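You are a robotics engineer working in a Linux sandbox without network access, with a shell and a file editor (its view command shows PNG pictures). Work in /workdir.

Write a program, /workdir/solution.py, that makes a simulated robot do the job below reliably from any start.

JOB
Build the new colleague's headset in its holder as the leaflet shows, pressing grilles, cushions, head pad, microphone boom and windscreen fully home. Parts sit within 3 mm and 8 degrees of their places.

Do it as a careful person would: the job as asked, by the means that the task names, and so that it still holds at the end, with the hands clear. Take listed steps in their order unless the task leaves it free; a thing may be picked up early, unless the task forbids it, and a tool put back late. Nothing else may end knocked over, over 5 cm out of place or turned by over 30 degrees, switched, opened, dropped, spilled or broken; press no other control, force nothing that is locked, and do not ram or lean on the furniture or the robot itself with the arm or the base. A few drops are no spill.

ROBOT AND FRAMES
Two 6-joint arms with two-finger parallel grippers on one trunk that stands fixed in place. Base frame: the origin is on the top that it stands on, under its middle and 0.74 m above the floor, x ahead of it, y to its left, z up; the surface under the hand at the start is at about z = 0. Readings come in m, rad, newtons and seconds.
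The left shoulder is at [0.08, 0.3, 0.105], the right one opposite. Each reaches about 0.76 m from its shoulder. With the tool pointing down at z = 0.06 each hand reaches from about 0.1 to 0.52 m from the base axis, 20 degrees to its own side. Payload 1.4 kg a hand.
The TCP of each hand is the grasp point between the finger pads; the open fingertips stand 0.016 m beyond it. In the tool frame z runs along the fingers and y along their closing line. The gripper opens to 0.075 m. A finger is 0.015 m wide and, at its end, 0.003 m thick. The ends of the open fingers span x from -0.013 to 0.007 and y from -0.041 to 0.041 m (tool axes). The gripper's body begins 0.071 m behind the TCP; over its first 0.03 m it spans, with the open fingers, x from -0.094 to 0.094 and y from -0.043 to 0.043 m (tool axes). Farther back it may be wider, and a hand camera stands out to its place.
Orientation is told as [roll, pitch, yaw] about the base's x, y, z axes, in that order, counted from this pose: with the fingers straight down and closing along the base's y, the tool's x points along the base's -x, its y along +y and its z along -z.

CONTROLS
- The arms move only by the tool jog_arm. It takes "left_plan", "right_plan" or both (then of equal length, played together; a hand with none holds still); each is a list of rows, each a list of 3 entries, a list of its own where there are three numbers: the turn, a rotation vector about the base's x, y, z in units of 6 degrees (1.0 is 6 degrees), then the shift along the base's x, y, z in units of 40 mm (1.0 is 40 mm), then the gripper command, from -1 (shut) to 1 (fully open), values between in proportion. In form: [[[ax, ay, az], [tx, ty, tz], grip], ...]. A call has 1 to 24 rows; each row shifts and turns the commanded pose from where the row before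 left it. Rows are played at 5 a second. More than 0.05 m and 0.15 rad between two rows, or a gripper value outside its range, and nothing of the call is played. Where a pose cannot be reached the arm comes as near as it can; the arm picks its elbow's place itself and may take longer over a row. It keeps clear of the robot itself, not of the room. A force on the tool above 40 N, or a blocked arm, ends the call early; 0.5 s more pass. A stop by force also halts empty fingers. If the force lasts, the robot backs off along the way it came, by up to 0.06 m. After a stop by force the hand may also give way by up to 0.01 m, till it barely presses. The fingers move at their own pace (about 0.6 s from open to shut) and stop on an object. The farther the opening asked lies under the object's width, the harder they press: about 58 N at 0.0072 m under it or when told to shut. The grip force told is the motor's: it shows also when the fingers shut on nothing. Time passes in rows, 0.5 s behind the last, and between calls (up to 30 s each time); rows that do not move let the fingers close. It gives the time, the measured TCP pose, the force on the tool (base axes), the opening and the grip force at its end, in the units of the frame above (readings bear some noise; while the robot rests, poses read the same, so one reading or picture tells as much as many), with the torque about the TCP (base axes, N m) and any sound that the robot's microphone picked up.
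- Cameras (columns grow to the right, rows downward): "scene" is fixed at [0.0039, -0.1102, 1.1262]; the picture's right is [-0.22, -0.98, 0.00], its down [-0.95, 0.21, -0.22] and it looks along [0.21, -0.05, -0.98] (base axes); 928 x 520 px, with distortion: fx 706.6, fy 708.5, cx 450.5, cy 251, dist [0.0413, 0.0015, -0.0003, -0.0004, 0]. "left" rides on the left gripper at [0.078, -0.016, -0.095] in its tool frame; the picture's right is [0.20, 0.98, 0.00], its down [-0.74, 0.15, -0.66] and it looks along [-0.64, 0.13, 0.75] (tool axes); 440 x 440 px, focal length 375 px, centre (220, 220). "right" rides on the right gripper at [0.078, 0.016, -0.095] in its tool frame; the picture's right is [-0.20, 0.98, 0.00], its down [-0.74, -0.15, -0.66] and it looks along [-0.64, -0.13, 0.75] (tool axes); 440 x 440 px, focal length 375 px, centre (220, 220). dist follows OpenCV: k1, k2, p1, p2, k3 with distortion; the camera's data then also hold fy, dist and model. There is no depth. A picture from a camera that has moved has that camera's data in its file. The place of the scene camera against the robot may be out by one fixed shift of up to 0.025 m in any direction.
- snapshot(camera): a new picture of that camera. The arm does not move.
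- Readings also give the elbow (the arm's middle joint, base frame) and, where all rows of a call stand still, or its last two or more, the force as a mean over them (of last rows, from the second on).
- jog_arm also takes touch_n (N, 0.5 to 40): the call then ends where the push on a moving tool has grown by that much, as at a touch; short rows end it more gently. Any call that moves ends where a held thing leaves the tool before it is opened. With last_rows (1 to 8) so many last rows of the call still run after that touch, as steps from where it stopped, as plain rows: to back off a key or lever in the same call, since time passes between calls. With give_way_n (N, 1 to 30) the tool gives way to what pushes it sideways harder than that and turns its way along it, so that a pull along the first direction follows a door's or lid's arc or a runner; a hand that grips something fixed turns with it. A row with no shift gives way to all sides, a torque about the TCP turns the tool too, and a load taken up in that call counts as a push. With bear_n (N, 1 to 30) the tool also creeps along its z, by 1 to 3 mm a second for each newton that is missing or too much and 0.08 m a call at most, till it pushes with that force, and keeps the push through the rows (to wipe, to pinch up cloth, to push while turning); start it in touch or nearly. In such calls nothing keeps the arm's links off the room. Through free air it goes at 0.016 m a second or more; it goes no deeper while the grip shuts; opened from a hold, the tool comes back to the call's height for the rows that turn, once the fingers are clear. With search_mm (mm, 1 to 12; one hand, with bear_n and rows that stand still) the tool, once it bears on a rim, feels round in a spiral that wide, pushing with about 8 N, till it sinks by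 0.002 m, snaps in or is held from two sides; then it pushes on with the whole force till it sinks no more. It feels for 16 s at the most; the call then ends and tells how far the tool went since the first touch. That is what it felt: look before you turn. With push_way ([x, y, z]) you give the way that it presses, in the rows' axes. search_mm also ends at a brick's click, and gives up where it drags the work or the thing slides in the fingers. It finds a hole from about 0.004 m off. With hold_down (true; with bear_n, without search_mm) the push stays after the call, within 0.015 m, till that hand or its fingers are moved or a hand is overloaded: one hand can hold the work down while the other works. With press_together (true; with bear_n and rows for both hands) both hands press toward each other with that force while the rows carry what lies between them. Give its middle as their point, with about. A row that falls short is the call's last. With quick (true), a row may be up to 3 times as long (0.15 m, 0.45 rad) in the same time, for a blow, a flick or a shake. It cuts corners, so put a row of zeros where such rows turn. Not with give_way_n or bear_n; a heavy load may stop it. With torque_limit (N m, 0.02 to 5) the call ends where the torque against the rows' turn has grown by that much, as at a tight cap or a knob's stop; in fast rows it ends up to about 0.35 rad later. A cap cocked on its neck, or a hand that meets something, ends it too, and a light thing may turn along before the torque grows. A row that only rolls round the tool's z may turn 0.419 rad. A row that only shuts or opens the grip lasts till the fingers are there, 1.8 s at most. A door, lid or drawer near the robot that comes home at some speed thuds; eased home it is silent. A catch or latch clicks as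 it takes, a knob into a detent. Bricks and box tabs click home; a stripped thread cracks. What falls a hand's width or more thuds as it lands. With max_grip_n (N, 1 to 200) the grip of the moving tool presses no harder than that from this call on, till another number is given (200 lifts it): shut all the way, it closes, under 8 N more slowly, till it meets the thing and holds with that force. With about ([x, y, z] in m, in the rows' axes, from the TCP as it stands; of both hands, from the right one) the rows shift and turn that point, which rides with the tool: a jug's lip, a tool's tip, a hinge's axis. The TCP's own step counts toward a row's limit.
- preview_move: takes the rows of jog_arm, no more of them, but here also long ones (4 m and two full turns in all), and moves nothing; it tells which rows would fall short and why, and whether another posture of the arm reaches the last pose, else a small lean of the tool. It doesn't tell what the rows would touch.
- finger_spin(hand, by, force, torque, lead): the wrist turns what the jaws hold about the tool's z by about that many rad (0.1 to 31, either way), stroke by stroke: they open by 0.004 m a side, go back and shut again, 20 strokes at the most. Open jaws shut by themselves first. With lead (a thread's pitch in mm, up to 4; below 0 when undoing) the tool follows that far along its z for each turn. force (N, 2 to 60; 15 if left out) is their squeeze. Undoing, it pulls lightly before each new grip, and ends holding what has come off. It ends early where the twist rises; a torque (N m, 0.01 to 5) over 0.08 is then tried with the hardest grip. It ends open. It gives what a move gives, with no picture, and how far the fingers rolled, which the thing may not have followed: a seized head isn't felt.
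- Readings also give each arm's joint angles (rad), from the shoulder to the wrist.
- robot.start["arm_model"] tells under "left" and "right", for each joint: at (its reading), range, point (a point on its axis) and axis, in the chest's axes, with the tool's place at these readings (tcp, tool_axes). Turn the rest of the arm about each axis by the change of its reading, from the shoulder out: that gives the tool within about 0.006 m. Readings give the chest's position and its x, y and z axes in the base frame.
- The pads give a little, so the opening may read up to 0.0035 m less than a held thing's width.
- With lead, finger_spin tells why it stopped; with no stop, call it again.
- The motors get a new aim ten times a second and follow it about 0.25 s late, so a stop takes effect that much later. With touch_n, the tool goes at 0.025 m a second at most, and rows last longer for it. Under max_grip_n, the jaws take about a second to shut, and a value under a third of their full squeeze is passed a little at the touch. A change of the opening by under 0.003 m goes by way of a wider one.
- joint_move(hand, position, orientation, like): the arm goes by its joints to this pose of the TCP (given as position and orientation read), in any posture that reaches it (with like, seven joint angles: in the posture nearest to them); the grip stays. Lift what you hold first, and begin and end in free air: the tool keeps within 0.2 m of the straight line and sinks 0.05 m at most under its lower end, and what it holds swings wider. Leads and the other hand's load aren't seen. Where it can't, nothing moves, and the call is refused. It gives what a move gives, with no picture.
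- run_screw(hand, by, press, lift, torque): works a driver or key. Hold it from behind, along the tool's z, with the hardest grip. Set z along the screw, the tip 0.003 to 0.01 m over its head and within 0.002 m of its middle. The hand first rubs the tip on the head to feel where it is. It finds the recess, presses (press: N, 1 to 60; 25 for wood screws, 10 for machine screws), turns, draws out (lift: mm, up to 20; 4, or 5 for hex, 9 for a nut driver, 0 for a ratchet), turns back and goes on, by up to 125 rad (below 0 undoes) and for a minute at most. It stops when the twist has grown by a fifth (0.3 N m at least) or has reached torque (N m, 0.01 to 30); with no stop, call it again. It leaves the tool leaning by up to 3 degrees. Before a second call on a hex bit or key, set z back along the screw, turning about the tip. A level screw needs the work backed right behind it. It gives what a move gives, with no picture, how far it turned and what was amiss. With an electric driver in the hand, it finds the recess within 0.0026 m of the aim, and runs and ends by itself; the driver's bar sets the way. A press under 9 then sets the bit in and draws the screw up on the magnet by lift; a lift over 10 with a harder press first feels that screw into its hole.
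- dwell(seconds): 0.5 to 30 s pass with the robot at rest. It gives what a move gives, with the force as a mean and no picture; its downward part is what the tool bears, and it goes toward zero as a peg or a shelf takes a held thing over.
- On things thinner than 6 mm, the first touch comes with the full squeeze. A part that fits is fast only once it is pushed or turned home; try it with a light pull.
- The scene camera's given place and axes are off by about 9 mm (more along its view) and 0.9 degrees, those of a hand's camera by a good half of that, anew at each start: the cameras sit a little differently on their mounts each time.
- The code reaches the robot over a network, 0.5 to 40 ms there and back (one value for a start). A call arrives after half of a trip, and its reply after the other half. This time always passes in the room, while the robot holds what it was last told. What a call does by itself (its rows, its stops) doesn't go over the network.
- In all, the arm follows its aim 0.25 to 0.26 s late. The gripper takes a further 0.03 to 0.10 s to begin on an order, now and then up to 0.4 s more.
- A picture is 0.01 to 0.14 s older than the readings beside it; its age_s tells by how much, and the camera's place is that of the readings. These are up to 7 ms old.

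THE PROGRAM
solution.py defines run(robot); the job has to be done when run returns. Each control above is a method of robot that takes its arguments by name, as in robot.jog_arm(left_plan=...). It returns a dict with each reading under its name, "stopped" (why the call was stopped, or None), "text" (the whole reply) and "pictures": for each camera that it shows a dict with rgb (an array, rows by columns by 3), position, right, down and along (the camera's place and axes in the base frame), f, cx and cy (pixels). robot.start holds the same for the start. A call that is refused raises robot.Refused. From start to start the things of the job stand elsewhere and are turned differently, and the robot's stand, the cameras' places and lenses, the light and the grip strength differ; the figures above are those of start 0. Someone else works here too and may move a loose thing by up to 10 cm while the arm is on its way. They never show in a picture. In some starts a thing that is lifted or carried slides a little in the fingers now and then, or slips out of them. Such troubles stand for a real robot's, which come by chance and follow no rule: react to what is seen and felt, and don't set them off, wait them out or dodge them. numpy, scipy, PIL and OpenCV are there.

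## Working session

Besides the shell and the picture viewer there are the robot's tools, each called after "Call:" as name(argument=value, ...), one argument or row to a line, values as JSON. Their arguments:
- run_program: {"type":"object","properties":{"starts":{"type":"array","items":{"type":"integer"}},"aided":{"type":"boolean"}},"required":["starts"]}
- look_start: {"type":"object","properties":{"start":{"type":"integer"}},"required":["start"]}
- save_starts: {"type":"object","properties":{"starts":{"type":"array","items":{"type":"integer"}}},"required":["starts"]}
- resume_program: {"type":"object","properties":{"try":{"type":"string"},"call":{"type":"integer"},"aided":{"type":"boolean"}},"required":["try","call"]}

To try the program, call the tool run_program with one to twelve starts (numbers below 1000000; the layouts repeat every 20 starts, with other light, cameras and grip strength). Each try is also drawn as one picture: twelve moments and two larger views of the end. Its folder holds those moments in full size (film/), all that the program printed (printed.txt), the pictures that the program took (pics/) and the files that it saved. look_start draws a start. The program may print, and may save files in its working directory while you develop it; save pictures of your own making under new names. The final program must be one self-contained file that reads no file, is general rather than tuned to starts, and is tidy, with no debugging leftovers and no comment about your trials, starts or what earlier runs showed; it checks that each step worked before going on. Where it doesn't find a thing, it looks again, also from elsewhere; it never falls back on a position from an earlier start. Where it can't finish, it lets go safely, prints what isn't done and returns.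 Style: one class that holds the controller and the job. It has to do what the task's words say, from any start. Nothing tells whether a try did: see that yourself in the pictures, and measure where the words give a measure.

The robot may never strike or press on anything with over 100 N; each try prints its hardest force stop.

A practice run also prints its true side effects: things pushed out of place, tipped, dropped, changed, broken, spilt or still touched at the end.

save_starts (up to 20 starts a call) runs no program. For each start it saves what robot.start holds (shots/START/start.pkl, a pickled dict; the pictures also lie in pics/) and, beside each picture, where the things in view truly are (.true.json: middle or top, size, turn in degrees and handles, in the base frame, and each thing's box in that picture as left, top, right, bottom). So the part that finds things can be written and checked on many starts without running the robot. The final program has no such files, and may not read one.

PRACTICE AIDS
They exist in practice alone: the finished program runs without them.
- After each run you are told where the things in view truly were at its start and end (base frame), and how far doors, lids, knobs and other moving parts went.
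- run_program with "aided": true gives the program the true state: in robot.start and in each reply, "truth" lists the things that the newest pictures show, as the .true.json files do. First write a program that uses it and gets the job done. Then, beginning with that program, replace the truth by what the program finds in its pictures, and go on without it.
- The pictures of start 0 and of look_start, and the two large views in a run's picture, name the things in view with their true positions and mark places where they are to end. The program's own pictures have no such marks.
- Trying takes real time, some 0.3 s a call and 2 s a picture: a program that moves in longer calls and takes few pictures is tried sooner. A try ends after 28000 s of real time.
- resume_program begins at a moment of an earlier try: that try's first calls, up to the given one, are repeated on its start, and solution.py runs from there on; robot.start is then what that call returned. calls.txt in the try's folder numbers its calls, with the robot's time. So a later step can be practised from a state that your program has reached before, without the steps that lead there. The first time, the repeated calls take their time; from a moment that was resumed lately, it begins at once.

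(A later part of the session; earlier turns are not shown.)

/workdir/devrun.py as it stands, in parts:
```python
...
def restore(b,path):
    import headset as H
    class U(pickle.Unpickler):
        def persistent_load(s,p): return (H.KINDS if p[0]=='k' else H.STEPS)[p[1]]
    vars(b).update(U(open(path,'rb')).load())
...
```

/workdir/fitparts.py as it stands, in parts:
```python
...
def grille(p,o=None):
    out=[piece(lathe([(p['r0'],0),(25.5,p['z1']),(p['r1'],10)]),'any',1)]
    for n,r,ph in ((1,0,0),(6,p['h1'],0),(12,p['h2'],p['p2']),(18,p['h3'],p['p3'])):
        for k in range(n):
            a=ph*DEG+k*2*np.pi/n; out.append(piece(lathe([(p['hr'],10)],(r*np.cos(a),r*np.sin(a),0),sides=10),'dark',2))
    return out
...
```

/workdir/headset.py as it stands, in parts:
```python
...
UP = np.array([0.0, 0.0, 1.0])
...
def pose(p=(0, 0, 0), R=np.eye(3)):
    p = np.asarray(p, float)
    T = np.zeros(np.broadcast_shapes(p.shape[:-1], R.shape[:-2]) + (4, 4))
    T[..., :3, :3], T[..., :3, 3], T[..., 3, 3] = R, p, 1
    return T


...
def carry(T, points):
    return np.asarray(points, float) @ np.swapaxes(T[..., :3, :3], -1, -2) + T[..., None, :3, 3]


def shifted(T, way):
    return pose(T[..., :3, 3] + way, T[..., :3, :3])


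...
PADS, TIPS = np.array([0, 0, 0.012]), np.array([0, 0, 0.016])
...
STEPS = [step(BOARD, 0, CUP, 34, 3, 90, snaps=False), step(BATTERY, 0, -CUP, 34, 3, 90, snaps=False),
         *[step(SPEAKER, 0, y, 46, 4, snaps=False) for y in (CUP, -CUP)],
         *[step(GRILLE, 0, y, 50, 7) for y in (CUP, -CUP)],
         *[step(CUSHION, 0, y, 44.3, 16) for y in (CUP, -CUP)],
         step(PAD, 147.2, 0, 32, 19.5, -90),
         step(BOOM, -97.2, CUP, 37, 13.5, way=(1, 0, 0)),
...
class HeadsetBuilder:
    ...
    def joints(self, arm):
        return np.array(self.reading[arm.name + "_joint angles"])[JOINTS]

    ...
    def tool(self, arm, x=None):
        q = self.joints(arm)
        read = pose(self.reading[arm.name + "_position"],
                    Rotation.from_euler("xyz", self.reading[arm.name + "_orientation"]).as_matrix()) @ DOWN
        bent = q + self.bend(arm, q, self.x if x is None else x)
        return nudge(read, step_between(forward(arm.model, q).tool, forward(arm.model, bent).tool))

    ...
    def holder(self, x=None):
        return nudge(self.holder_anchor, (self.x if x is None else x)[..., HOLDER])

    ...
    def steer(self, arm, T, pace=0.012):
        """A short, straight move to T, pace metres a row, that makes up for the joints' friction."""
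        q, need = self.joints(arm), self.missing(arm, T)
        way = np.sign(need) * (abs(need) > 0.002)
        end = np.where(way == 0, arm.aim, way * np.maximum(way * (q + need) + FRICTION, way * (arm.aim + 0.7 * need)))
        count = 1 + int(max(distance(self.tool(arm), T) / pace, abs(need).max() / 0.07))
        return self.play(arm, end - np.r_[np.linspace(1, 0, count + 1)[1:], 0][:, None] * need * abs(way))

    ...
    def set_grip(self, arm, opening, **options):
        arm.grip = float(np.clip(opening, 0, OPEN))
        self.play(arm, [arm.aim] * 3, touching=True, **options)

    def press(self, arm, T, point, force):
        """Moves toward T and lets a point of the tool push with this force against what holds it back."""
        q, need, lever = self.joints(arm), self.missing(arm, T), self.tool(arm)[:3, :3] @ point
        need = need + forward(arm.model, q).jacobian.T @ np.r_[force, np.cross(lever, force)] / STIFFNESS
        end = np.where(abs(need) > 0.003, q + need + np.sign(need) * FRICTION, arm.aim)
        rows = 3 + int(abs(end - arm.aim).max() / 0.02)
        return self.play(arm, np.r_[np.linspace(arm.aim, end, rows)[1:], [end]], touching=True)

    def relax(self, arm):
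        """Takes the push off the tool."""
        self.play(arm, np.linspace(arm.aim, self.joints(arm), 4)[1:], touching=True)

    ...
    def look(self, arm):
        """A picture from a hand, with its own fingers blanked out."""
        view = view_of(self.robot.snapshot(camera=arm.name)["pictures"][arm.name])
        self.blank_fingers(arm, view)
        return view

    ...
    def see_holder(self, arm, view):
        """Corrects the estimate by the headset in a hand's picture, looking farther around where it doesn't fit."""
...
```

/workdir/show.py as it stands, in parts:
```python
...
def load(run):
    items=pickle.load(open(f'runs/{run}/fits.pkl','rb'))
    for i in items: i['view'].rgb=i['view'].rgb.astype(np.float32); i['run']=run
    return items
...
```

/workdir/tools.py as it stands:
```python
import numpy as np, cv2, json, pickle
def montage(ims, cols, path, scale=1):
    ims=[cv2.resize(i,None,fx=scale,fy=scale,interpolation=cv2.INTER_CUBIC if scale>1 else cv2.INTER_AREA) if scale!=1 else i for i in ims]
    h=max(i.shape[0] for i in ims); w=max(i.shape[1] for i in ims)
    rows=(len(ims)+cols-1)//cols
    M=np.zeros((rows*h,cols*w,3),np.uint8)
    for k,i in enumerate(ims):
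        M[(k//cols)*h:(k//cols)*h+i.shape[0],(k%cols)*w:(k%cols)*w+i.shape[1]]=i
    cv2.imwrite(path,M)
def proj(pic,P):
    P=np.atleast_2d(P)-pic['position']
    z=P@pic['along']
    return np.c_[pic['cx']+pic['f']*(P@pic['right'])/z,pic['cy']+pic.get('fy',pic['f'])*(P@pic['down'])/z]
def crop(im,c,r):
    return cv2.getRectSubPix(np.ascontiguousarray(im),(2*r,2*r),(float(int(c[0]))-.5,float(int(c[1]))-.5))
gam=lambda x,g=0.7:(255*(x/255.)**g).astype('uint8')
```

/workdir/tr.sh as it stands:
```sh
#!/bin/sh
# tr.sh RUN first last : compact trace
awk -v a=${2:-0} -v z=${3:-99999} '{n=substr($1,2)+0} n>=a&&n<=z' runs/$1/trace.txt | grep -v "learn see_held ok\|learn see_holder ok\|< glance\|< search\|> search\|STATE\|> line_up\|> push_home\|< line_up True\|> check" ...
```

View /workdir/v/a.png

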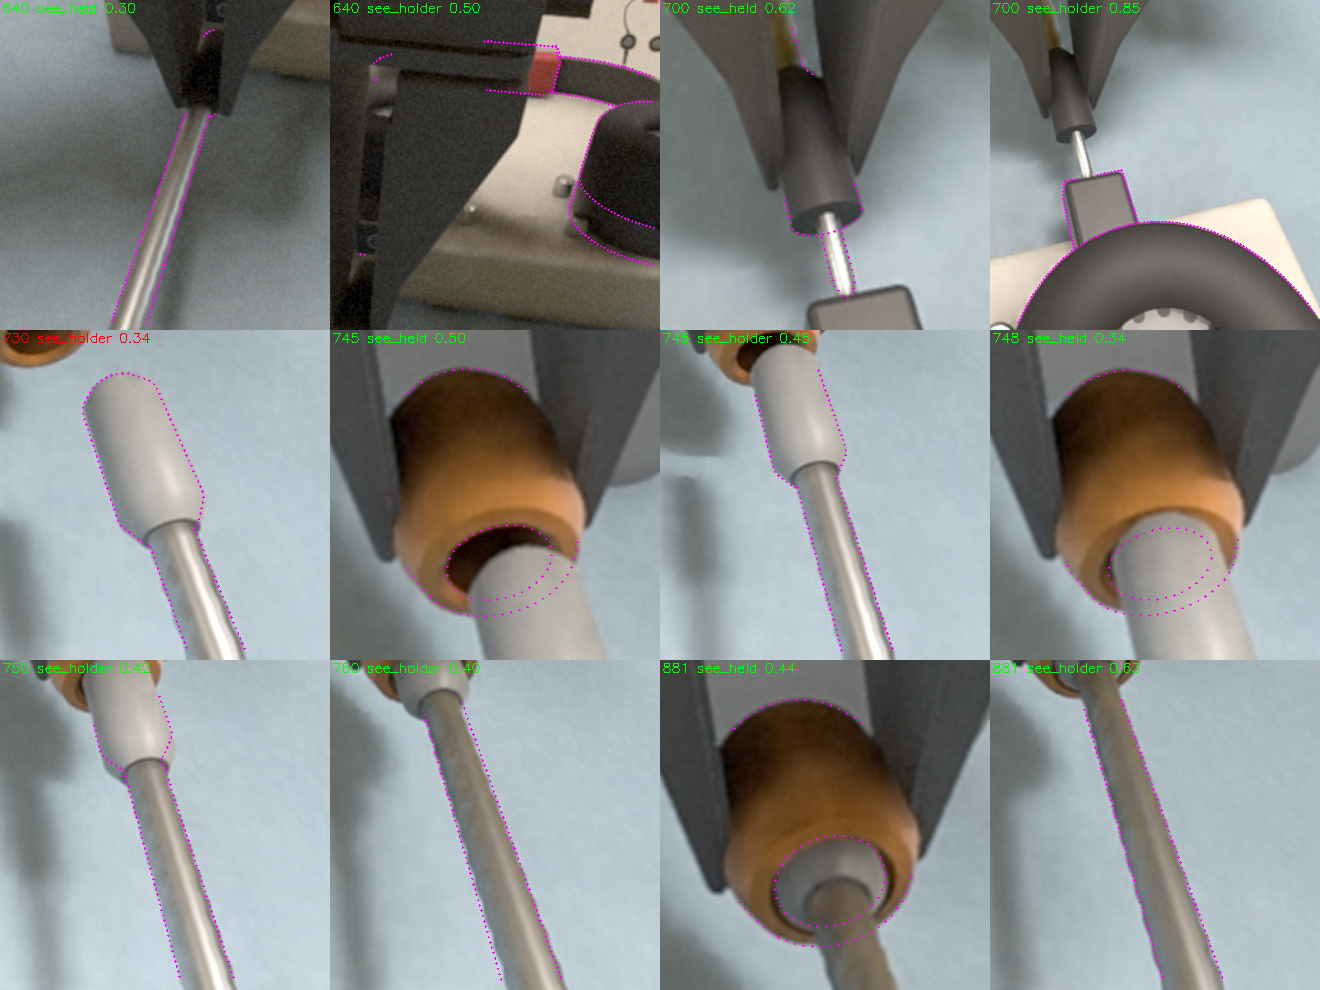

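```bash
cd /workdir && ./tr.sh 027_start4 833 900 | grep -v "learn" | head -70; cat calls.py; python3 - <<'E'
import pickle,glob
for r in sorted(glob.glob('runs/02[57]_*')):
    st,c=pickle.load(open(r+'/calls.pkl','rb'))
    print(r,[(i+1,x[0][:4],x[2]['heard']) for i,x in enumerate(c) if x[2].get('heard')])
print(c[-1][2].keys(), [x[2].keys() for x in c if x[0]=='snapshot'][0])
E
```

```text
[833] press 0 F [-2.7 -0.5 -1.3] 
[834] work True [-11. -0.9 -1.1 -6.8 30.2 14.1] w 20.8
[835] press 3 F [-5.6 0.6 -0.2] 
[836] work True [-9.9 -3.6 2.4 6.5 22.8 30. ] w 20.8
[837] press 6 F [-9.2 -1.1 -0.6] 
[838] work True [ -8.6 -0.9 -1.3 -11.9 37.3 0.9] w 20.8
[839] press 9 F [-6.4 -0.3 0.5] 
[840] work True [ 9.1 -1.9 3.6 6.8 -32. -8.6] w 20.8
[841] press 9 F [-7.5 -1.1 0.2] 
[842] work True [ 9.7 -0.3 0.1 -5.9 -24.2 -26.1] w 20.8
[843] press 12 F [-11.8 -0.1 -0.9] 
[844] work True [ 10.3 -1. 2.1 -1.3 -33.6 -12.7] w 20.8
[845] press 15 F [-13.6 0.2 0.4] 
[846] work True [ 10.9 -1.8 3. -3.4 -25.5 -23.3] w 20.8
[847] press 18 F [-16.9 -0.6 0.4] 
[848] work True [ 11.8 -1. 1.3 -8.4 -26.1 -29.8] w 20.8
[849] press 21 F [-18.5 0. -0.3] 
[850] work True [ 12.7 -0.9 2. -4.7 -35.4 -24.1] w 20.8
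[850] < push_home False
[853] work True [-32.9 -1.7 0.4 -7. 10. 3.7] w 20.8
[855] work True [-23.2 1. 1.9 7.7 13.1 11.2] w 20.8
[857] work True [-21.7 2.3 4.4 8.2 3.4 7.9] w 20.8
[859] work True [-20.8 0.4 0.9 -8.9 8.1 -2.7] w 20.8
[861] work True [-22.7 0.4 -0.2 -17.2 3.6 -2.9] w 20.8
[862] press 0 F [-0.1 1.1 0.5] 
[863] work True [-15.3 -1.4 0.2 3.9 -3.2 -1.6] w 20.8
[864] press 0 F [-1.9 -0.4 -0.5] 
[865] work True [-13.8 -0.7 -0.7 -4. 25.1 6.5] w 20.8
[866] press 3 F [-1.4 -0.3 -0.2] 
[867] work True [ 2.4 0. -0.3 -5.1 -31.4 -15.4] w 20.8
[868] press 3 F [-3.8 -0.4 0.2] 
[869] work True [ 5.3 0.6 -0.1 0.6 -8.7 -8.5] w 20.8
[870] press 6 F [-5.3 0.1 -0.5] 
[871] work True [ 5.7 -0.9 1.8 -1.3 -13.1 5.3] w 20.8
[872] press 9 F [-8.1 -0.3 0.2] 
[873] work True [ 6.1 -2.3 4.1 3.1 -11.1 -5.5] w 20.8
[874] press 12 F [-11.4 -1.1 0.7] 
[875] work True [ 7.6 -0. -0.3 -12.1 -4.7 -26. ] w 20.8
[876] press 15 F [-13.5 -0.4 -0.4] 
[877] work True [ 8. -0.9 2. -3.1 -17.1 -18.3] w 20.8
[878] press 18 F [-15. -0.3 0.3] 
[879] work True [ 8.6 -1. 2.3 -1.4 -22.8 -12.7] w 20.8
[880] press 21 F [-18. 0.1 0.5] 
[881] work True [ 9.4 -1.7 2.5 -3.6 -19. -27.8] w 20.8
[881] < push_home False
[883] < mount False
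[883] > put_down right
[888] press 2 F [-0.7 -0.3 7.5] 
[891] < put_down None
[891] > pick right windscreen
import pickle,numpy as np,sys
st,c=pickle.load(open('runs/%s/calls.pkl'%sys.argv[1],'rb'))
for i in range(int(sys.argv[2])-1,int(sys.argv[3])):
    n,k,r=c[i]
    if n!='jog_arm': continue
    h='right' if 'right_plan' in k else 'left'; rows=k[h+'_plan']
    print(i+1,h[0],len(rows),'cmd %.1f'%((rows[0][2]+1)*37.5),r['t'],r[h+'_position'],r[h+'_orientation'],'w',r[h+'_gripper_width'],r[h+'_gripper_force'],r[h+'_ft_force'],r.get('heard',''))
runs/025_start0 [(211, 'jog_', 'snap'), (281, 'jog_', 'snap'), (307, 'jog_', 'snap'), (441, 'jog_', 'snap'), (498, 'jog_', 'snap'), (540, 'jog_', 'snap')]
runs/025_start1 []
runs/025_start2 [(178, 'jog_', 'snap'), (207, 'jog_', 'snap'), (230, 'jog_', 'snap'), (262, 'jog_', 'snap'), (288, 'jog_', 'snap'), (334, 'jog_', 'snap')]
runs/027_start0 [(228, 'jog_', 'snap'), (229, 'jog_', 'pop'), (309, 'jog_', 'snap'), (336, 'jog_', 'snap'), (372, 'jog_', 'snap'), (410, 'jog_', 'snap'), (453, 'jog_', 'snap'), (495, 'jog_', 'snap')]
runs/027_start17 [(188, 'jog_', 'thud, thud, thud')]
runs/027_start4 [(395, 'jog_', 'snap'), (425, 'jog_', 'snap'), (459, 'jog_', 'pop'), (471, 'jog_', 'snap, snap'), (496, 'jog_', 'snap'), (611, 'jog_', 'snap'), (709, 'jog_', 'snap'), (927, 'jog_', 'snap')]
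runs/027_start5 []
runs/027_start6 [(112, 'jog_', 'thud')]
runs/027_start9 []
dict_keys(['stopped', 't', 'left_position', 'left_orientation', 'left_ft_force', 'left_wrist_torque', 'left_gripper_width', 'left_gripper_force', 'left_joint angles', 'left_elbow', 'right_position', 'right_orientation', 'right_ft_force', 'right_wrist_torque', 'right_gripper_width', 'right_gripper_force', 'right_joint angles', 'right_elbow', "left joints allow a turn about the tool's z of", 'chest position', 'chest axes', 'pictures']) dict_keys(['stopped', 'taken', 'pictures'])
```

```bash
cd /workdir && ./tr.sh 027_start0 215 312 | grep -v learn| head -70; python3 calls.py 027_start0 224 233
```

```text
[215] work True [ 0.5 -2. 9.7 -1.3 3.2 -0.4] w 49.8
[217] work True [-1.7 -1.2 8.4 4.9 15.7 1.1] w 49.8
[219] work True [-0.2 -0.2 9.1 11.1 7.7 6.1] w 49.8
[220] press 0 F [ 0.2 -0.5 8.3] 
[221] work True [-0.9 -1.7 6. 1.8 5.7 -4.1] w 49.8
[222] press 0 F [ 1. -0.2 8.3] 
[223] work True [-1. -1.5 6.1 4. 5. -4.2] w 49.8
[224] press 3 F [-0.2 -0.7 10.1] 
[225] work True [-1.1 -1.2 5.7 5. -8.7 -4.4] w 49.8
[226] press 6 F [-0.6 -1.2 12.2] 
[227] work True [ -1.1 -0.7 5.4 4.3 -22.5 -3.5] w 49.8
[228] press 9 F [ 0.2 0.8 12.5] snap
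[228] < push_home True
[232] < check True
[232] < mount True
[232] < carry_out None
[232] > carry_out grille
glance [232]
[235] PLAY CUT None [('left ', "row 1 (row 1: the arm would meet the robot's body; short by 0.007 m and 0.035 rad)")]
glance [240] [243] [246] [249] [252] [254] [257] [260] [263] [265] [268] [270] [272]
[276] > pick right grille
[289] < pick True
[289] > mount right grille
[292] work True [ -2.4 -1.9 24.5 -13.2 10.7 -4.5] w 50.1
[294] work True [-0.7 -0.8 10.3 -5.5 -0.3 0.1] w 50.1
[296] work True [-1.2 0.3 9.1 -4.6 0.6 -5.6] w 50.1
[298] work True [ -2. -1.1 6.9 -10. 8.2 12.2] w 50.1
[300] work True [ 1. 0.1 9.4 -3.7 -12. 11.5] w 50.1
[302] work True [ 0.6 0. 7.3 -13.1 -7.3 -0.8] w 50.1
[304] work True [ 1.1 -0.3 9.7 -0.2 -8.7 -2.2] w 50.1
[305] press 0 F [ 0.4 -0.8 1.5] 
[306] work True [-0.2 0.5 0.8 -3.1 -2.8 -0.9] w 50.1
[307] press 0 F [-0.6 0.7 2.7] 
[308] work True [ 0.3 0.4 -0.1 -2.6 -2.6 -0.3] w 50.1
[309] press 3 F [0.8 2. 8.1] snap
[309] < push_home True
224 r 3 cmd 0.0 298.4 [0.2778, -0.0492, 0.0735] [0.007, -0.009, -0.155] w 0.0498 26.9 [-0.2, -0.7, 10.1] 
226 r 3 cmd 0.0 299.6 [0.2778, -0.0489, 0.0729] [0.007, -0.01, -0.154] w 0.0498 27.2 [-0.6, -1.2, 12.2] 
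228 r 4 cmd 0.0 301.1 [0.2804, -0.0498, 0.0657] [-0.005, 0.002, -0.15] w 0.0498 28.5 [0.2, 0.8, 12.5] snap
229 r 3 cmd 0.0 302.2 [0.2796, -0.0489, 0.0672] [-0.002, 0.004, -0.15] w 0.0498 27.7 [0.4, 0.2, 2.4] pop
230 r 3 cmd 58.0 303.5 [0.28, -0.0494, 0.0671] [-0.003, 0.002, -0.154] w 0.0577 0.0 [-0.4, -0.9, 0.6] 
231 r 5 cmd 58.0 305.0 [0.2803, -0.0504, 0.1055] [-0.005, 0.004, -0.154] w 0.0577 0.1 [0.0, 0.1, -0.2] 
233 r 22 cmd 58.0 310.1 [0.1702, -0.4718, 0.1946] [-0.003, -0.447, -0.997] w 0.0577 0.1 [0.0, -0.3, -0.1] 
```

```bash
cd /workdir && ./tr.sh 027_start4 440 476 | grep -v learn; python3 calls.py 027_start4 455 473;  ./tr.sh 027_start4 891 935 | grep -v learn; python3 calls.py 027_start4 862 882; python3 calls.py 027_start4 918 930
```

```text
[442] < pick True
[442] > mount right cushion
[445] work True [-0.8 -2.5 31.4 0.4 5.5 -7.9] w 56.8
[447] work True [-1.1 -0.9 17. -2.7 -4. -0.9] w 56.8
[449] work True [ -1. -0.7 19.3 3.9 -15.5 -0.6] w 56.8
[451] work True [ -1.2 0. 20. 5. -20.6 0.8] w 56.8
[453] work True [ -1.4 0. 18.9 1.7 -14.4 4.1] w 56.8
[455] work True [ 0.8 0.4 19.5 2.4 -25.5 3.7] w 56.8
[457] work True [ 0.9 0.2 19. -3. -20.2 -2.7] w 56.8
[459] press 0 F [-0.1 -0.5 0.8] pop
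[460] work True [ 0.3 -0. 14.1 6.1 -1.1 -3.2] w 56.8
[461] press 3 F [-0.8 -1.3 4. ] 
[462] work True [-0.7 -1. 6.2 -4. 7.8 -1.1] w 56.8
[463] press 3 F [0.2 0.1 9. ] 
[464] work True [-0.7 -1.1 5.3 4.8 1. -2.3] w 56.6
[465] press 6 F [-0.8 -2.9 11.1] 
[466] work True [-0.7 -1.2 5. 8. 0.1 -1.5] w 56.6
[467] press 9 F [-1. -2. 13.6] 
[468] work True [-0.7 -1.1 5. 8.1 1.3 -3. ] w 56.6
[469] press 12 F [-0.6 -1.4 15.8] 
[470] work True [-0.6 -1.5 4. 2.3 -4.9 -0. ] w 56.8
[471] press 15 F [ 0.1 -0.5 16. ] snap, snap
[471] < push_home True
[475] < check True
[475] < mount True
[475] < carry_out None
[475] > carry_out cushion
[475] > pick right cushion
456 r 5 cmd 0.0 720.1 [0.2806, -0.0474, 0.0883] [0.016, 0.012, -1.063] w 0.0568 25.8 [0.6, 0.0, 0.9] 
458 r 5 cmd 0.0 721.8 [0.2805, -0.0486, 0.086] [0.0, 0.021, -1.063] w 0.0568 26.1 [1.3, 0.3, 0.2] 
459 r 4 cmd 0.0 723.1 [0.2801, -0.047, 0.0833] [0.004, 0.03, -1.063] w 0.0568 26.0 [-0.1, -0.5, 0.8] pop
461 r 4 cmd 0.0 724.6 [0.2792, -0.0485, 0.0752] [-0.01, 0.023, -1.061] w 0.0568 26.1 [-0.8, -1.3, 4.0] 
463 r 4 cmd 0.0 726.1 [0.279, -0.0484, 0.074] [0.0, 0.025, -1.061] w 0.0566 26.0 [0.2, 0.1, 9.0] 
465 r 3 cmd 0.0 727.4 [0.2788, -0.0483, 0.0735] [0.002, 0.025, -1.059] w 0.0566 26.4 [-0.8, -2.9, 11.1] 
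467 r 3 cmd 0.0 728.7 [0.2786, -0.0483, 0.0733] [0.0, 0.023, -1.061] w 0.0566 26.2 [-1.0, -2.0, 13.6] 
469 r 3 cmd 0.0 730.0 [0.2785, -0.0485, 0.0721] [0.002, 0.012, -1.058] w 0.0568 26.5 [-0.6, -1.4, 15.8] 
471 r 3 cmd 0.0 731.2 [0.279, -0.048, 0.0641] [-0.005, 0.007, -1.063] w 0.0566 26.2 [0.1, -0.5, 16.0] snap, snap
472 r 3 cmd 0.0 732.4 [0.2793, -0.0472, 0.0662] [0.0, 0.014, -1.065] w 0.0566 25.8 [0.9, 0.0, -0.3] 
473 r 3 cmd 65.0 733.8 [0.2777, -0.0483, 0.0666] [-0.006, 0.011, -1.065] w 0.0646 0.0 [1.1, -1.2, 0.6] 
[891] < put_down None
[891] > pick right windscreen
[905] < pick True
[905] > mount right windscreen
[908] work True [-37.8 0.5 -1.7 -3.5 -4.6 -3.1] w 20.8
[910] work True [-23.5 2.2 -0.2 -2.5 5.6 -4.7] w 20.8
[912] work True [-21. 2.5 1.2 11.6 11.2 -4.4] w 20.8
[914] work True [-20.4 1.8 0.6 4.6 9.7 1.4] w 20.8
[916] work True [-20.7 0.9 0.1 3.9 14.2 6.6] w 20.8
[918] work True [-23.5 -0.3 -0.8 -10.6 14.9 11.5] w 20.8
[920] work True [-21. -0.4 -0.2 -6.2 8.2 8.8] w 20.8
[921] press 0 F [-2.8 -0.6 -0.4] 
[922] work True [-20.4 -0.4 -0.2 -6.2 40.1 9.8] w 20.8
[923] press 3 F [-6. 1.9 -0.6] 
[924] work True [-18.8 -1.4 2.6 5.4 24.1 22. ] w 20.8
[925] press 6 F [-1.4 -0.5 -0.2] 
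[926] work True [-9.6 0.6 -2.1 -4.5 4.6 -5.7] w 20.8
[927] press 6 F [-6.9 -0.6 0.6] snap
[927] < push_home True
[931] < check True
[931] < mount True
[931] < carry_out None
862 r 5 cmd 0.0 1138.2 [0.105, -0.0441, 0.0495] [-0.564, -0.244, -3.002] w 0.0208 25.7 [-0.1, 1.1, 0.5] 
864 r 5 cmd 0.0 1139.8 [0.1066, -0.0439, 0.048] [-0.56, -0.279, -2.986] w 0.0208 26.1 [-1.9, -0.4, -0.5] 
866 r 5 cmd 0.0 1141.5 [0.1228, -0.0433, 0.0486] [-0.55, -0.223, -3.012] w 0.0208 26.0 [-1.4, -0.3, -0.2] 
868 r 5 cmd 0.0 1143.1 [0.1263, -0.0426, 0.0488] [-0.56, -0.244, -3.004] w 0.0208 25.8 [-3.8, -0.4, 0.2] 
870 r 5 cmd 0.0 1144.8 [0.1274, -0.0423, 0.0507] [-0.557, -0.241, -3.002] w 0.0208 26.0 [-5.3, 0.1, -0.5] 
872 r 5 cmd 0.0 1146.4 [0.1283, -0.0421, 0.053] [-0.562, -0.244, -3.021] w 0.0208 25.7 [-8.1, -0.3, 0.2] 
874 r 5 cmd 0.0 1148.1 [0.1293, -0.0415, 0.0478] [-0.545, -0.255, -3.039] w 0.0208 25.6 [-11.4, -1.1, 0.7] 
876 r 5 cmd 0.0 1149.7 [0.13, -0.0415, 0.0508] [-0.555, -0.241, -3.032] w 0.0208 25.5 [-13.5, -0.4, -0.4] 
878 r 5 cmd 0.0 1151.4 [0.1308, -0.0415, 0.051] [-0.555, -0.236, -3.03] w 0.0208 26.0 [-15.0, -0.3, 0.3] 
880 r 5 cmd 0.0 1153.0 [0.1316, -0.0422, 0.0511] [-0.553, -0.241, -3.047] w 0.0208 25.2 [-18.0, 0.1, 0.5] 
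882 r 6 cmd 0.0 1154.8 [0.1252, -0.042, 0.0524] [-0.559, -0.269, -3.037] w 0.0208 25.4 [-2.0, 0.1, -0.4] 
919 r 5 cmd 0.0 1209.4 [0.1084, -0.0403, 0.0469] [0.548, 0.166, 0.051] w 0.0208 30.3 [-0.7, -0.5, -0.2] 
921 r 4 cmd 0.0 1210.9 [0.1099, -0.0416, 0.0464] [0.55, 0.194, 0.056] w 0.0208 30.1 [-2.8, -0.6, -0.4] 
923 r 5 cmd 0.0 1212.7 [0.1118, -0.0418, 0.0493] [0.56, 0.173, 0.059] w 0.0208 29.8 [-6.0, 1.9, -0.6] 
925 r 5 cmd 0.0 1214.5 [0.1202, -0.0422, 0.0447] [0.548, 0.152, 0.041] w 0.0208 30.1 [-1.4, -0.5, -0.2] 
927 r 5 cmd 0.0 1216.3 [0.1306, -0.0431, 0.0447] [0.551, 0.136, 0.035] w 0.0208 29.4 [-6.9, -0.6, 0.6] snap
928 r 3 cmd 0.0 1217.4 [0.1283, -0.0424, 0.046] [0.553, 0.149, 0.04] w 0.0208 29.6 [-0.5, -0.1, 0.9] 
929 r 3 cmd 29.5 1218.8 [0.1285, -0.0422, 0.0461] [0.553, 0.147, 0.04] w 0.0298 0.0 [0.0, 0.1, 0.8] 
930 r 5 cmd 29.5 1220.3 [0.1302, -0.0422, 0.0868] [0.56, 0.136, 0.038] w 0.0298 0.0 [-0.4, 0.4, -0.6] 
```

```bash
cd /workdir && ./tr.sh 027_start0 455 500 | grep -v learn; python3 calls.py 027_start0 484 498; cat pics.py; rm -f v/a.png; python3 pics.py runs/027_start4 220 728 758 798 881 908 926 931; ls runs/027_start4/*.state | tail -4
```

```text
[457] < check True
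[457] < mount True
[457] < carry_out None
[457] > carry_out windscreen
[457] > pick right windscreen
[461] < pick False
[461] > pick right windscreen
[474] < pick True
[474] > mount right windscreen
[478] work True [-37.1 -3. -1.6 -15.7 3.7 -6.6] w 20.7
[480] work True [-23.4 1.5 0.2 6.2 2.5 11.2] w 20.7
[482] work True [-21.6 2.3 1.4 6.9 -2.1 -2.8] w 20.7
[484] work True [-22. -0.8 -0.3 -10.6 -0.1 -5.3] w 20.7
[486] work True [-21.4 1.8 1.1 4.1 -4.4 12.4] w 20.7
[488] work True [-20.8 -0.6 -0. -6.7 -4.9 5.4] w 20.7
[489] press 0 F [-2.1 -1. -0.9] 
[490] work True [-16.2 0.1 -1.5 0.1 42.5 23.6] w 20.7
[491] press 0 F [-2. 0.9 -0.6] 
[492] work True [-15.9 -1.5 0.9 7. 39.8 21.6] w 20.7
[493] press 3 F [-5.2 -0.7 -0.2] 
[494] work True [-15.1 0.1 -1.9 -7.2 34.6 3.3] w 20.7
[495] press 6 F [-3.3 -1. 0. ] snap
[495] < push_home True
[499] < check True
[499] < mount True
[499] < carry_out None
485 r 5 cmd 0.0 677.7 [0.103, -0.0459, 0.0471] [-0.555, -0.14, -3.004] w 0.0207 29.4 [-0.6, 0.1, 0.3] 
487 r 5 cmd 0.0 679.3 [0.1035, -0.048, 0.0461] [-0.545, -0.141, -3.011] w 0.0207 29.4 [-0.7, -1.0, -0.1] 
489 r 5 cmd 0.0 680.8 [0.1079, -0.0473, 0.0444] [-0.555, -0.162, -2.993] w 0.0207 29.9 [-2.1, -1.0, -0.9] 
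491 r 4 cmd 0.0 682.2 [0.1088, -0.0472, 0.0467] [-0.562, -0.156, -2.997] w 0.0207 29.4 [-2.0, 0.9, -0.6] 
493 r 5 cmd 0.0 683.9 [0.1097, -0.0463, 0.0438] [-0.546, -0.153, -3.004] w 0.0207 29.3 [-5.2, -0.7, -0.2] 
495 r 4 cmd 0.0 685.3 [0.1277, -0.0468, 0.0491] [-0.546, -0.087, -3.033] w 0.0207 29.8 [-3.3, -1.0, 0.0] snap
496 r 3 cmd 0.0 686.4 [0.1257, -0.048, 0.0485] [-0.543, -0.099, -3.028] w 0.0207 29.7 [-0.7, -0.7, 0.0] 
497 r 3 cmd 29.5 687.5 [0.1264, -0.0469, 0.0488] [-0.548, -0.096, -3.026] w 0.0297 0.1 [0.1, 0.7, 0.8] 
498 r 5 cmd 29.5 689.0 [0.1275, -0.0456, 0.0909] [-0.557, -0.089, -3.023] w 0.0297 0.1 [0.0, 0.1, -1.3] 
"""python3 pics.py RUN half call call...: the hand pictures at or after these calls, turned upright, cropped round the fingertips."""
import pickle,sys,os
from devrun import piclist
from tools import *
f=sys.argv[1]; h=int(sys.argv[2]); st,c=pickle.load(open(f+'/calls.pkl','rb')); P=piclist(f,c); ks=sorted(P); ims=[]
for k in sys.argv[3:]:
    k=min([j for j in ks if j>=int(k)] or [ks[-1]]); im=gam(cv2.imread(P[k]))
    if 'scene' not in P[k]: im=im[::-1,::-1]; y=min(245,440-h); im=im[y-h:y+h,220-h:220+h]
    im=cv2.resize(im,(330,330),interpolation=cv2.INTER_CUBIC); cv2.putText(im,str(k),(3,14),0,.5,(0,255,0),1); ims.append(im)
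if os.path.exists('v/a.png'): os.remove('v/a.png')
montage(ims,min(4,len(ims)),'v/a.png')
runs/027_start4/s7_485.state
runs/027_start4/s8_592.state
runs/027_start4/s9_631.state
runs/027_start4/s9_694.state
```

View /workdir/v/a.png

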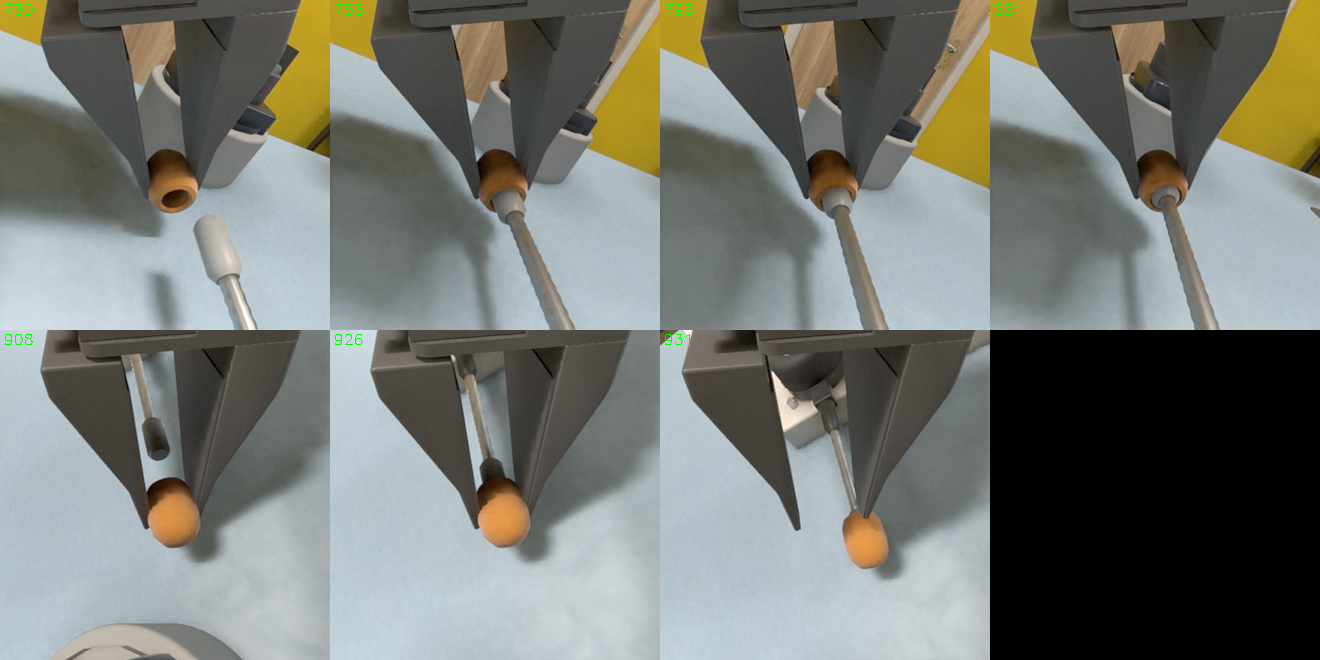

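```bash
cd /workdir && cat > solution.py <<'E'
import numpy as np
from scipy.spatial.transform import Rotation
def run(robot):
    def tr(tag):
        r=robot.snapshot(camera='scene')
        print(tag,[{k:v for k,v in t.items() if k not in('size','box','handles')} for t in r['truth'] if t['name'] in('foam windscreen','microphone boom')])
    def go(tag,turn,shift,n=2):
        R=Rotation.from_euler('xyz',go.r['right_orientation']).as_matrix()
        go.r=r=robot.jog_arm(right_plan=[[list(np.array(turn)/6/n),list(np.array(shift)/40/n),-1]]*n+[[[0,0,0],[0,0,0],-1]],about=list(R@[0,0,-0.010]))
        print(tag,r['right_position'],r['right_orientation'],r['right_ft_force'],r.get('heard',''),r['stopped'])
    go.r=robot.start
    tr('start')
    go('ease',[0,0,0],[-6,0,0])
    tr('eased')
    for a in (10,10,10,10,-20,-20): go('roll%d'%a,[a,0,0],[0,0,0])
    for a in (5,-10,5): go('pitch%d'%a,[0,a,0],[0,0,0])
    for a in (5,-10,5): go('yaw%d'%a,[0,0,a],[0,0,0])
    r=robot.jog_arm(right_plan=[[[0,0,0],[-.1,0,0],-1]]*1+[[[0,0,0],[0,0,0],0]]*3); print(r.get('heard'))
    tr('end')
E
```

```text
(no output)
```

Call:
resume_program(
  try="027_start4",
  call=881,
  aided=true,
)

```text
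start 4: the program crashed; ended at 1159 s after 8 calls; force stops 0; side effects: headset foam is still touched; picture: runs/029_start4/film.png
truly, at the start (base frame, m): radio board middle [0.117, 0.174, 0.006], turned -33.0 degrees; headset battery middle [0.133, -0.356, 0.006], turned 68.0 degrees; speaker middle [0.214, 0.065, 0.006], turned -63.0 degrees; speaker middle [0.248, -0.306, 0.006], turned 33.0 degrees; speaker grille middle [0.353, 0.169, 0.005], turned -104.0 degrees; ear cushion middle [0.1, -0.012, 0.013], turned 13.0 degrees; speaker grille middle [0.177, -0.182, 0.005], turned 36.0 degrees; ear cushion middle [0.284, -0.51, 0.013], turned 104.0 degrees; head pad middle [0.401, -0.375, 0.012], turned 122.0 degrees; microphone boom middle [0.296, 0.275, 0.006], turned -32.0 degrees; foam windscreen middle [0.253, -0.439, 0.011], turned 3.0 degrees; headset frame middle [0.334, -0.1, 0.041], turned -90.0 degrees; leaflet middle [0.589, -0.1, 0.133], turned -90.0 degrees
truly, at the end (base frame, m): speaker grille middle [0.278, -0.15, 0.055], turned 138.0 degrees; ear cushion middle [0.278, -0.15, 0.057], turned -35.0 degrees; speaker grille middle [0.282, -0.05, 0.055], turned -34.0 degrees; ear cushion middle [0.282, -0.05, 0.057], turned -168.0 degrees; head pad middle [0.428, -0.105, 0.044], turned -92.0 degrees; microphone boom middle [0.185, -0.036, 0.036], turned -102.0 degrees; foam windscreen middle [0.126, -0.024, 0.036], turned -99.0 degrees; headset frame middle [0.334, -0.102, 0.041], turned -92.0 degrees
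start [{'name': 'microphone boom', 'centre': [0.184, -0.044, 0.036], 'yaw': -95.0, 'tilt': 91, 'foot_top_z': [0.026, 0.046]}, {'name': 'foam windscreen', 'centre': [0.124, -0.041, 0.035], 'yaw': -90.0, 'tilt': 87, 'foot_top_z': [0.022, 0.049]}]
ease [0.131, -0.042, 0.054] [-0.553, -0.229, -3.059] [-16.2, -0.7, 0.7] snap None
eased [{'name': 'microphone boom', 'centre': [0.184, -0.044, 0.037], 'yaw': -94.0, 'tilt': 90, 'foot_top_z': [0.029, 0.046]}, {'name': 'foam windscreen', 'centre': [0.124, -0.04, 0.038], 'yaw': -90.0, 'tilt': 88, 'foot_top_z': [0.025, 0.052]}]
roll10 [0.1318, -0.0407, 0.0506] [-0.716, -0.209, -3.037] [-18.7, 0.4, 0.6]  None
roll10 [0.1328, -0.0364, 0.048] [-0.894, -0.197, -3.014] [-18.8, -0.6, 1.4]  None
roll10 [0.1338, -0.0324, 0.047] [-1.073, -0.183, -2.988] [-20.1, -1.5, 2.7]  None
roll10 [0.1345, -0.0311, 0.0472] [-1.155, -0.185, -2.976] [-20.5, -1.6, 1.5]  None
Traceback (most recent call last):
  File "solution.py", line 15, in run
    for a in (10,10,10,10,-20,-20): go('roll%d'%a,[a,0,0],[0,0,0])
                                    ~~^^^^^^^^^^^^^^^^^^^^^^^^^^^^
  File "solution.py", line 9, in go
    go.r=r=robot.jog_arm(right_plan=[[list(np.array(turn)/6/n),list(np.array(shift)/40/n),-1]]*n+[[[0,0,0],[0,0,0],-1]],about=list(R@[0,0,-0.010]))
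           ~~~~~~~~~~~~~^^^^^^^^^^^^^^^^^^^^^^^^^^^^^^^^^^^^^^^^^^^^^^^^^^^^^^^^^^^^^^^^^^^^^^^^^^^^^^^^^^^^^^^^^^^^^^^^^^^^^^^^^^^^^^^^^^^^^^^^^^^
Refused: row 1 steps farther than a row can; nothing moved
```

```bash
cd /workdir && ls runs/027_start0/*.state && cat > solution.py <<'E'
import sys; sys.path.insert(0,'/workdir')
from devrun import *
from headset import *
import glob
def job(b):
    restore(b,glob.glob('/workdir/runs/027_start0/s4_*.state')[0]); b.reading=b.robot.start
    arm=b.arms[1]; arm.held=None; arm.aim=b.joints(arm); arm.grip=.058; st=STEPS[4]
    def tr(tag):
        r=b.robot.snapshot(camera='right')
        print(tag,[(t['name'][-6:],t['centre'],t.get('tilt'),t.get('foot_top_z')) for t in r['truth'] if t['centre'][2]>.03 and t['name']!='leaflet'])
    def heard(tag): print(tag,b.reading['right_position'],b.reading['right_ft_force'],b.reading.get('heard',''))
    tr('start')
    b.mounted.append(st); b.see_holder(arm,b.look(arm))
    b.set_grip(arm,0.004)
    R=b.tool(arm)[:3,:3]
    for off in ((0,0),(0.018,0),(-0.018,0),(0,0.018)):
        top=pose(carry(b.holder(),[(off[0],0.05+off[1],0.06)])[0],R)@pose(-TIPS)
        b.steer(arm,shifted(top,0.01*UP)); heard('over')
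        for f in (2,6,10,15):
            b.press(arm,top,TIPS,-f*UP); heard('f%d'%f)
        b.relax(arm); heard('relax'); b.steer(arm,shifted(top,0.02*UP)); heard('up'); tr('after')
def run(robot): go(robot,job)
E
```

```text
runs/027_start0/s0_37.state
runs/027_start0/s10_474.state
runs/027_start0/s1_114.state
runs/027_start0/s2_138.state
runs/027_start0/s3_168.state
runs/027_start0/s4_211.state
runs/027_start0/s5_289.state
runs/027_start0/s6_325.state
runs/027_start0/s7_354.state
runs/027_start0/s8_388.state
runs/027_start0/s9_426.state
```

Call:
resume_program(
  try="027_start0",
  call=231,
  aided=true,
)

```text
start 0: the program ran to its end; ended at 343 s after 35 calls; force stops 0; side effects: none; picture: runs/030_start0/film.png
truly, at the start (base frame, m): radio board middle [0.294, 0.209, 0.006], turned 70.0 degrees; headset battery middle [0.373, -0.406, 0.006], turned 91.0 degrees; speaker middle [0.373, 0.339, 0.006], turned 99.0 degrees; speaker middle [0.272, -0.261, 0.006], turned 34.0 degrees; speaker grille middle [0.101, 0.068, 0.005], turned 65.0 degrees; ear cushion middle [0.139, 0.199, 0.013], turned -45.0 degrees; speaker grille middle [0.243, -0.574, 0.005], turned -105.0 degrees; ear cushion middle [0.135, -0.112, 0.013], turned -117.0 degrees; head pad middle [0.168, -0.237, 0.012], turned -25.0 degrees; microphone boom middle [0.302, 0.12, 0.006], turned 36.0 degrees; foam windscreen middle [0.467, -0.447, 0.011], turned 38.0 degrees; headset frame middle [0.334, -0.1, 0.041], turned -90.0 degrees; leaflet middle [0.567, -0.124, 0.133], turned -88.0 degrees
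truly, at the end (base frame, m): headset battery middle [0.28, -0.15, 0.04], turned -89.0 degrees; speaker middle [0.28, -0.15, 0.052], turned 169.0 degrees; speaker grille middle [0.279, -0.05, 0.055], turned 61.0 degrees; ear cushion middle [0.139, 0.199, 0.013], turned -45.0 degrees; speaker grille middle [0.243, -0.574, 0.005], turned -105.0 degrees; ear cushion middle [0.135, -0.112, 0.013], turned -117.0 degrees; microphone boom middle [0.302, 0.12, 0.006], turned 36.0 degrees; foam windscreen middle [0.467, -0.447, 0.011], turned 38.0 degrees; headset frame middle [0.334, -0.099, 0.041], turned -89.0 degrees; leaflet middle [0.567, -0.124, 0.133], turned -88.0 degrees
808, -0.0518, 0.0758] [0.6, 2.0, 8.7] 
f15 [0.2794, -0.0508, 0.0756] [0.7, 1.5, 13.8] 
relax [0.2793, -0.0508, 0.0775] [0.5, 0.8, -0.3] 
up [0.2784, -0.0496, 0.0988] [-0.1, 0.7, -0.3] 
after [(' board', [0.28, -0.05, 0.04], 0, [0.034, 0.045]), ('attery', [0.28, -0.15, 0.04], 0, [0.034, 0.045]), ('peaker', [0.28, -0.15, 0.052], 0, [0.046, 0.057]), ('peaker', [0.279, -0.05, 0.052], 0, [0.046, 0.057]), ('grille', [0.279, -0.05, 0.055], 0, [0.05, 0.06]), (' frame', [0.334, -0.099, 0.041], 0, [0.03, 0.052])]
over [0.2968, -0.0491, 0.0898] [-1.0, -0.3, 0.5] 
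f2 [0.2967, -0.0499, 0.0764] [0.6, 0.6, 5.0] 
f6 [0.2968, -0.0502, 0.0759] [-1.3, -0.1, 6.6] 
f10 [0.2971, -0.0504, 0.0756] [-0.1, 0.3, 10.9] 
f15 [0.2972, -0.0505, 0.0751] [-0.2, -0.3, 15.0] 
relax [0.2963, -0.0496, 0.077] [1.7, 0.3, 2.5] 
up [0.2965, -0.0484, 0.0968] [-0.2, -0.7, -1.0] 
after [(' board', [0.28, -0.05, 0.04], 0, [0.034, 0.045]), ('attery', [0.28, -0.15, 0.04], 0, [0.034, 0.045]), ('peaker', [0.28, -0.15, 0.052], 0, [0.046, 0.057]), ('peaker', [0.279, -0.05, 0.052], 0, [0.046, 0.057]), ('grille', [0.279, -0.05, 0.055], 0, [0.05, 0.06]), (' frame', [0.334, -0.099, 0.041], 0, [0.03, 0.052])]
over [0.2589, -0.0499, 0.0875] [0.5, 0.6, 0.1] 
f2 [0.2597, -0.0499, 0.0769] [1.8, 0.0, 4.9] 
f6 [0.261, -0.0512, 0.0763] [-0.3, -0.4, 8.5] 
f10 [0.261, -0.0512, 0.0758] [-0.6, 0.4, 13.3] 
f15 [0.2612, -0.0511, 0.0752] [0.8, 0.4, 16.8] 
relax [0.2611, -0.0508, 0.0772] [1.7, 1.1, 1.9] 
up [0.2599, -0.0495, 0.0967] [0.7, -0.5, -0.8] 
after [(' board', [0.28, -0.05, 0.04], 0, [0.034, 0.045]), ('attery', [0.28, -0.15, 0.04], 0, [0.034, 0.045]), ('peaker', [0.28, -0.15, 0.052], 0, [0.046, 0.057]), ('peaker', [0.279, -0.05, 0.052], 0, [0.046, 0.057]), ('grille', [0.279, -0.05, 0.055], 0, [0.05, 0.06]), (' frame', [0.334, -0.099, 0.041], 0, [0.03, 0.052])]
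over [0.2754, -0.0314, 0.0875] [-0.6, -2.0, -0.4] 
f2 [0.2788, -0.0324, 0.0769] [-0.4, 0.7, 3.9] 
f6 [0.279, -0.0325, 0.0764] [1.1, -0.6, 8.3] 
f10 [0.2788, -0.0325, 0.0757] [0.5, 0.8, 13.8] 
f15 [0.2788, -0.0326, 0.0752] [-0.2, -0.8, 16.9] 
relax [0.2785, -0.0324, 0.0773] [0.2, 1.2, 2.2] 
up [0.2777, -0.0308, 0.0965] [-0.4, 0.6, -0.8] 
after [(' board', [0.28, -0.05, 0.04], 0, [0.034, 0.045]), ('attery', [0.28, -0.15, 0.04], 0, [0.034, 0.045]), ('peaker', [0.28, -0.15, 0.052], 0, [0.046, 0.057]), ('peaker', [0.279, -0.05, 0.052], 0, [0.046, 0.057]), ('grille', [0.279, -0.05, 0.055], 0, [0.05, 0.06]), (' frame', [0.334, -0.099, 0.041], 0, [0.03, 0.052])]
cpu 0
```

```bash
cd /workdir && head -8 runs/030_start0/printed.txt | cut -c1-420
```

```text
start [(' board', [0.28, -0.05, 0.04], 0, [0.034, 0.045]), ('attery', [0.28, -0.15, 0.04], 0, [0.034, 0.045]), ('peaker', [0.28, -0.15, 0.052], 0, [0.046, 0.057]), ('peaker', [0.279, -0.05, 0.052], 0, [0.046, 0.057]), ('grille', [0.279, -0.05, 0.055], 0, [0.05, 0.06]), (' frame', [0.334, -0.099, 0.041], 0, [0.03, 0.052])]
over [0.2789, -0.0482, 0.0903] [1.1, -0.2, -0.8] 
f2 [0.2792, -0.05, 0.077] [1.1, -0.2, 3.2] snap
f6 [0.2805, -0.0515, 0.0762] [-0.6, -0.5, 4.5] 
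f10 [0.2808, -0.0518, 0.0758] [0.6, 2.0, 8.7] 
f15 [0.2794, -0.0508, 0.0756] [0.7, 1.5, 13.8] 
relax [0.2793, -0.0508, 0.0775] [0.5, 0.8, -0.3] 
up [0.2784, -0.0496, 0.0988] [-0.1, 0.7, -0.3] 
```

```bash
cd /workdir
cat gr.py; python3 - <<'E'
import pickle,glob,collections,numpy as np
from headset import *
np.set_printoptions(precision=2,suppress=True,linewidth=200)
G=collections.defaultdict(list)
for f in glob.glob('runs/02[57]_*/fits.pkl'):
    last={}
    for i in pickle.load(open(f,'rb')):
        key=(i['name'],i['kind'] or i['mounted'])
        if (i['call'],key) in last: continue
        last[i['call'],key]=1; G[key].append(i['support'])
for k in sorted(G,key=str): print(k,len(G[k]),np.percentile(G[k],[0,5,25,50,90]))
E
```

```text
import sys,io,os
from devrun import *
import headset as H
for folder in sys.argv[1:]:
    R=Replay(folder); out=io.StringIO(); T=traced(H,R,out); rows=[]
    class G(T):
        def set_grip(s,arm,o,**k):
            if o==0 and k:
                s._tip=(H.inverse(s.part())@s.tool(arm)@H.pose(H.TIPS))[:3,3]; s._z0=s.tool(arm)[2,3]; s._t=H.carry(s.tool(arm),[H.TIPS])[0,2]
            T.set_grip(s,arm,o,**k)
            if o==0 and k: s._dz=s.tool(arm)[2,3]-s._z0; s._w=s.width(arm)
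        def grasp(s,arm,kind,grip):
            s._tip=None; r=T.grasp(s,arm,kind,grip)
            if s._tip is not None:
                got=(H.inverse(s.part())@H.pose(H.TIPS))[:3,3]*1000 if arm.held is not None else None
                rows.append('%d %s %s plan z %.1f est %s sink %.1f w %.1f held %s'%(len(R.calls),arm.name[0],kind.name.split()[-1][:4],(grip@H.pose(H.TIPS))[2,3]*1000,(s._tip*1000).round(1),s._dz*1000,s._w*1000,got if got is None else got.round(1)))
            return r
    os.chdir('/tmp'); R.pics={k:'/workdir/'+v for k,v in R.pics.items()}; so=sys.stdout; sys.stdout=io.StringIO()
    try: G(R).build()
    except (SystemExit,RuntimeError): pass
    finally: sys.stdout=so; os.chdir('/workdir')
    print(folder); print('\n'.join(rows))
('see_fingers', 0) 56 [0.48 0.57 0.62 0.7  0.83]
('see_held', 'battery') 182 [0.   0.11 0.59 0.74 0.89]
('see_held', 'cushion') 74 [0.39 0.42 0.66 0.74 0.9 ]
('see_held', 'grille') 61 [0.58 0.6  0.75 0.78 0.81]
('see_held', 'head pad') 45 [0.38 0.52 0.58 0.65 0.68]
('see_held', 'microphone boom') 65 [0.29 0.3  0.35 0.5  0.62]
('see_held', 'radio board') 131 [0.   0.19 0.55 0.7  0.83]
('see_held', 'speaker') 103 [0.22 0.55 0.65 0.66 0.69]
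('see_held', 'windscreen') 108 [0.25 0.35 0.41 0.47 0.65]
('see_holder', 0) 174 [0.06 0.13 0.58 0.61 0.68]
('see_holder', 1) 152 [0.   0.01 0.02 0.03 0.61]
('see_holder', 10) 106 [0.02 0.14 0.39 0.53 0.63]
('see_holder', 11) 2 [0.43 0.44 0.46 0.48 0.52]
('see_holder', 2) 68 [0.58 0.61 0.63 0.64 0.68]
('see_holder', 3) 33 [0.58 0.59 0.62 0.65 0.68]
('see_holder', 4) 34 [0.55 0.57 0.58 0.6  0.71]
('see_holder', 5) 27 [0.38 0.54 0.59 0.67 0.71]
('see_holder', 6) 30 [0.51 0.52 0.6  0.61 0.64]
('see_holder', 7) 44 [0.5  0.56 0.57 0.59 0.72]
('see_holder', 8) 45 [0.45 0.47 0.5  0.54 0.75]
('see_holder', 9) 58 [0.16 0.46 0.59 0.86 0.91]
('see_part', 'battery') 43 [0.47 0.56 0.67 0.7  0.77]
('see_part', 'cushion') 16 [0.8  0.8  0.88 0.91 0.94]
('see_part', 'grille') 16 [0.62 0.64 0.71 0.73 0.76]
('see_part', 'head pad') 24 [0.35 0.35 0.36 0.37 0.64]
('see_part', 'microphone boom') 10 [0.43 0.43 0.5  0.55 0.73]
('see_part', 'radio board') 28 [0.28 0.45 0.47 0.59 0.69]
('see_part', 'speaker') 18 [0.47 0.5  0.55 0.59 0.61]
('see_part', 'windscreen') 10 [0.45 0.45 0.48 0.52 0.61]
```

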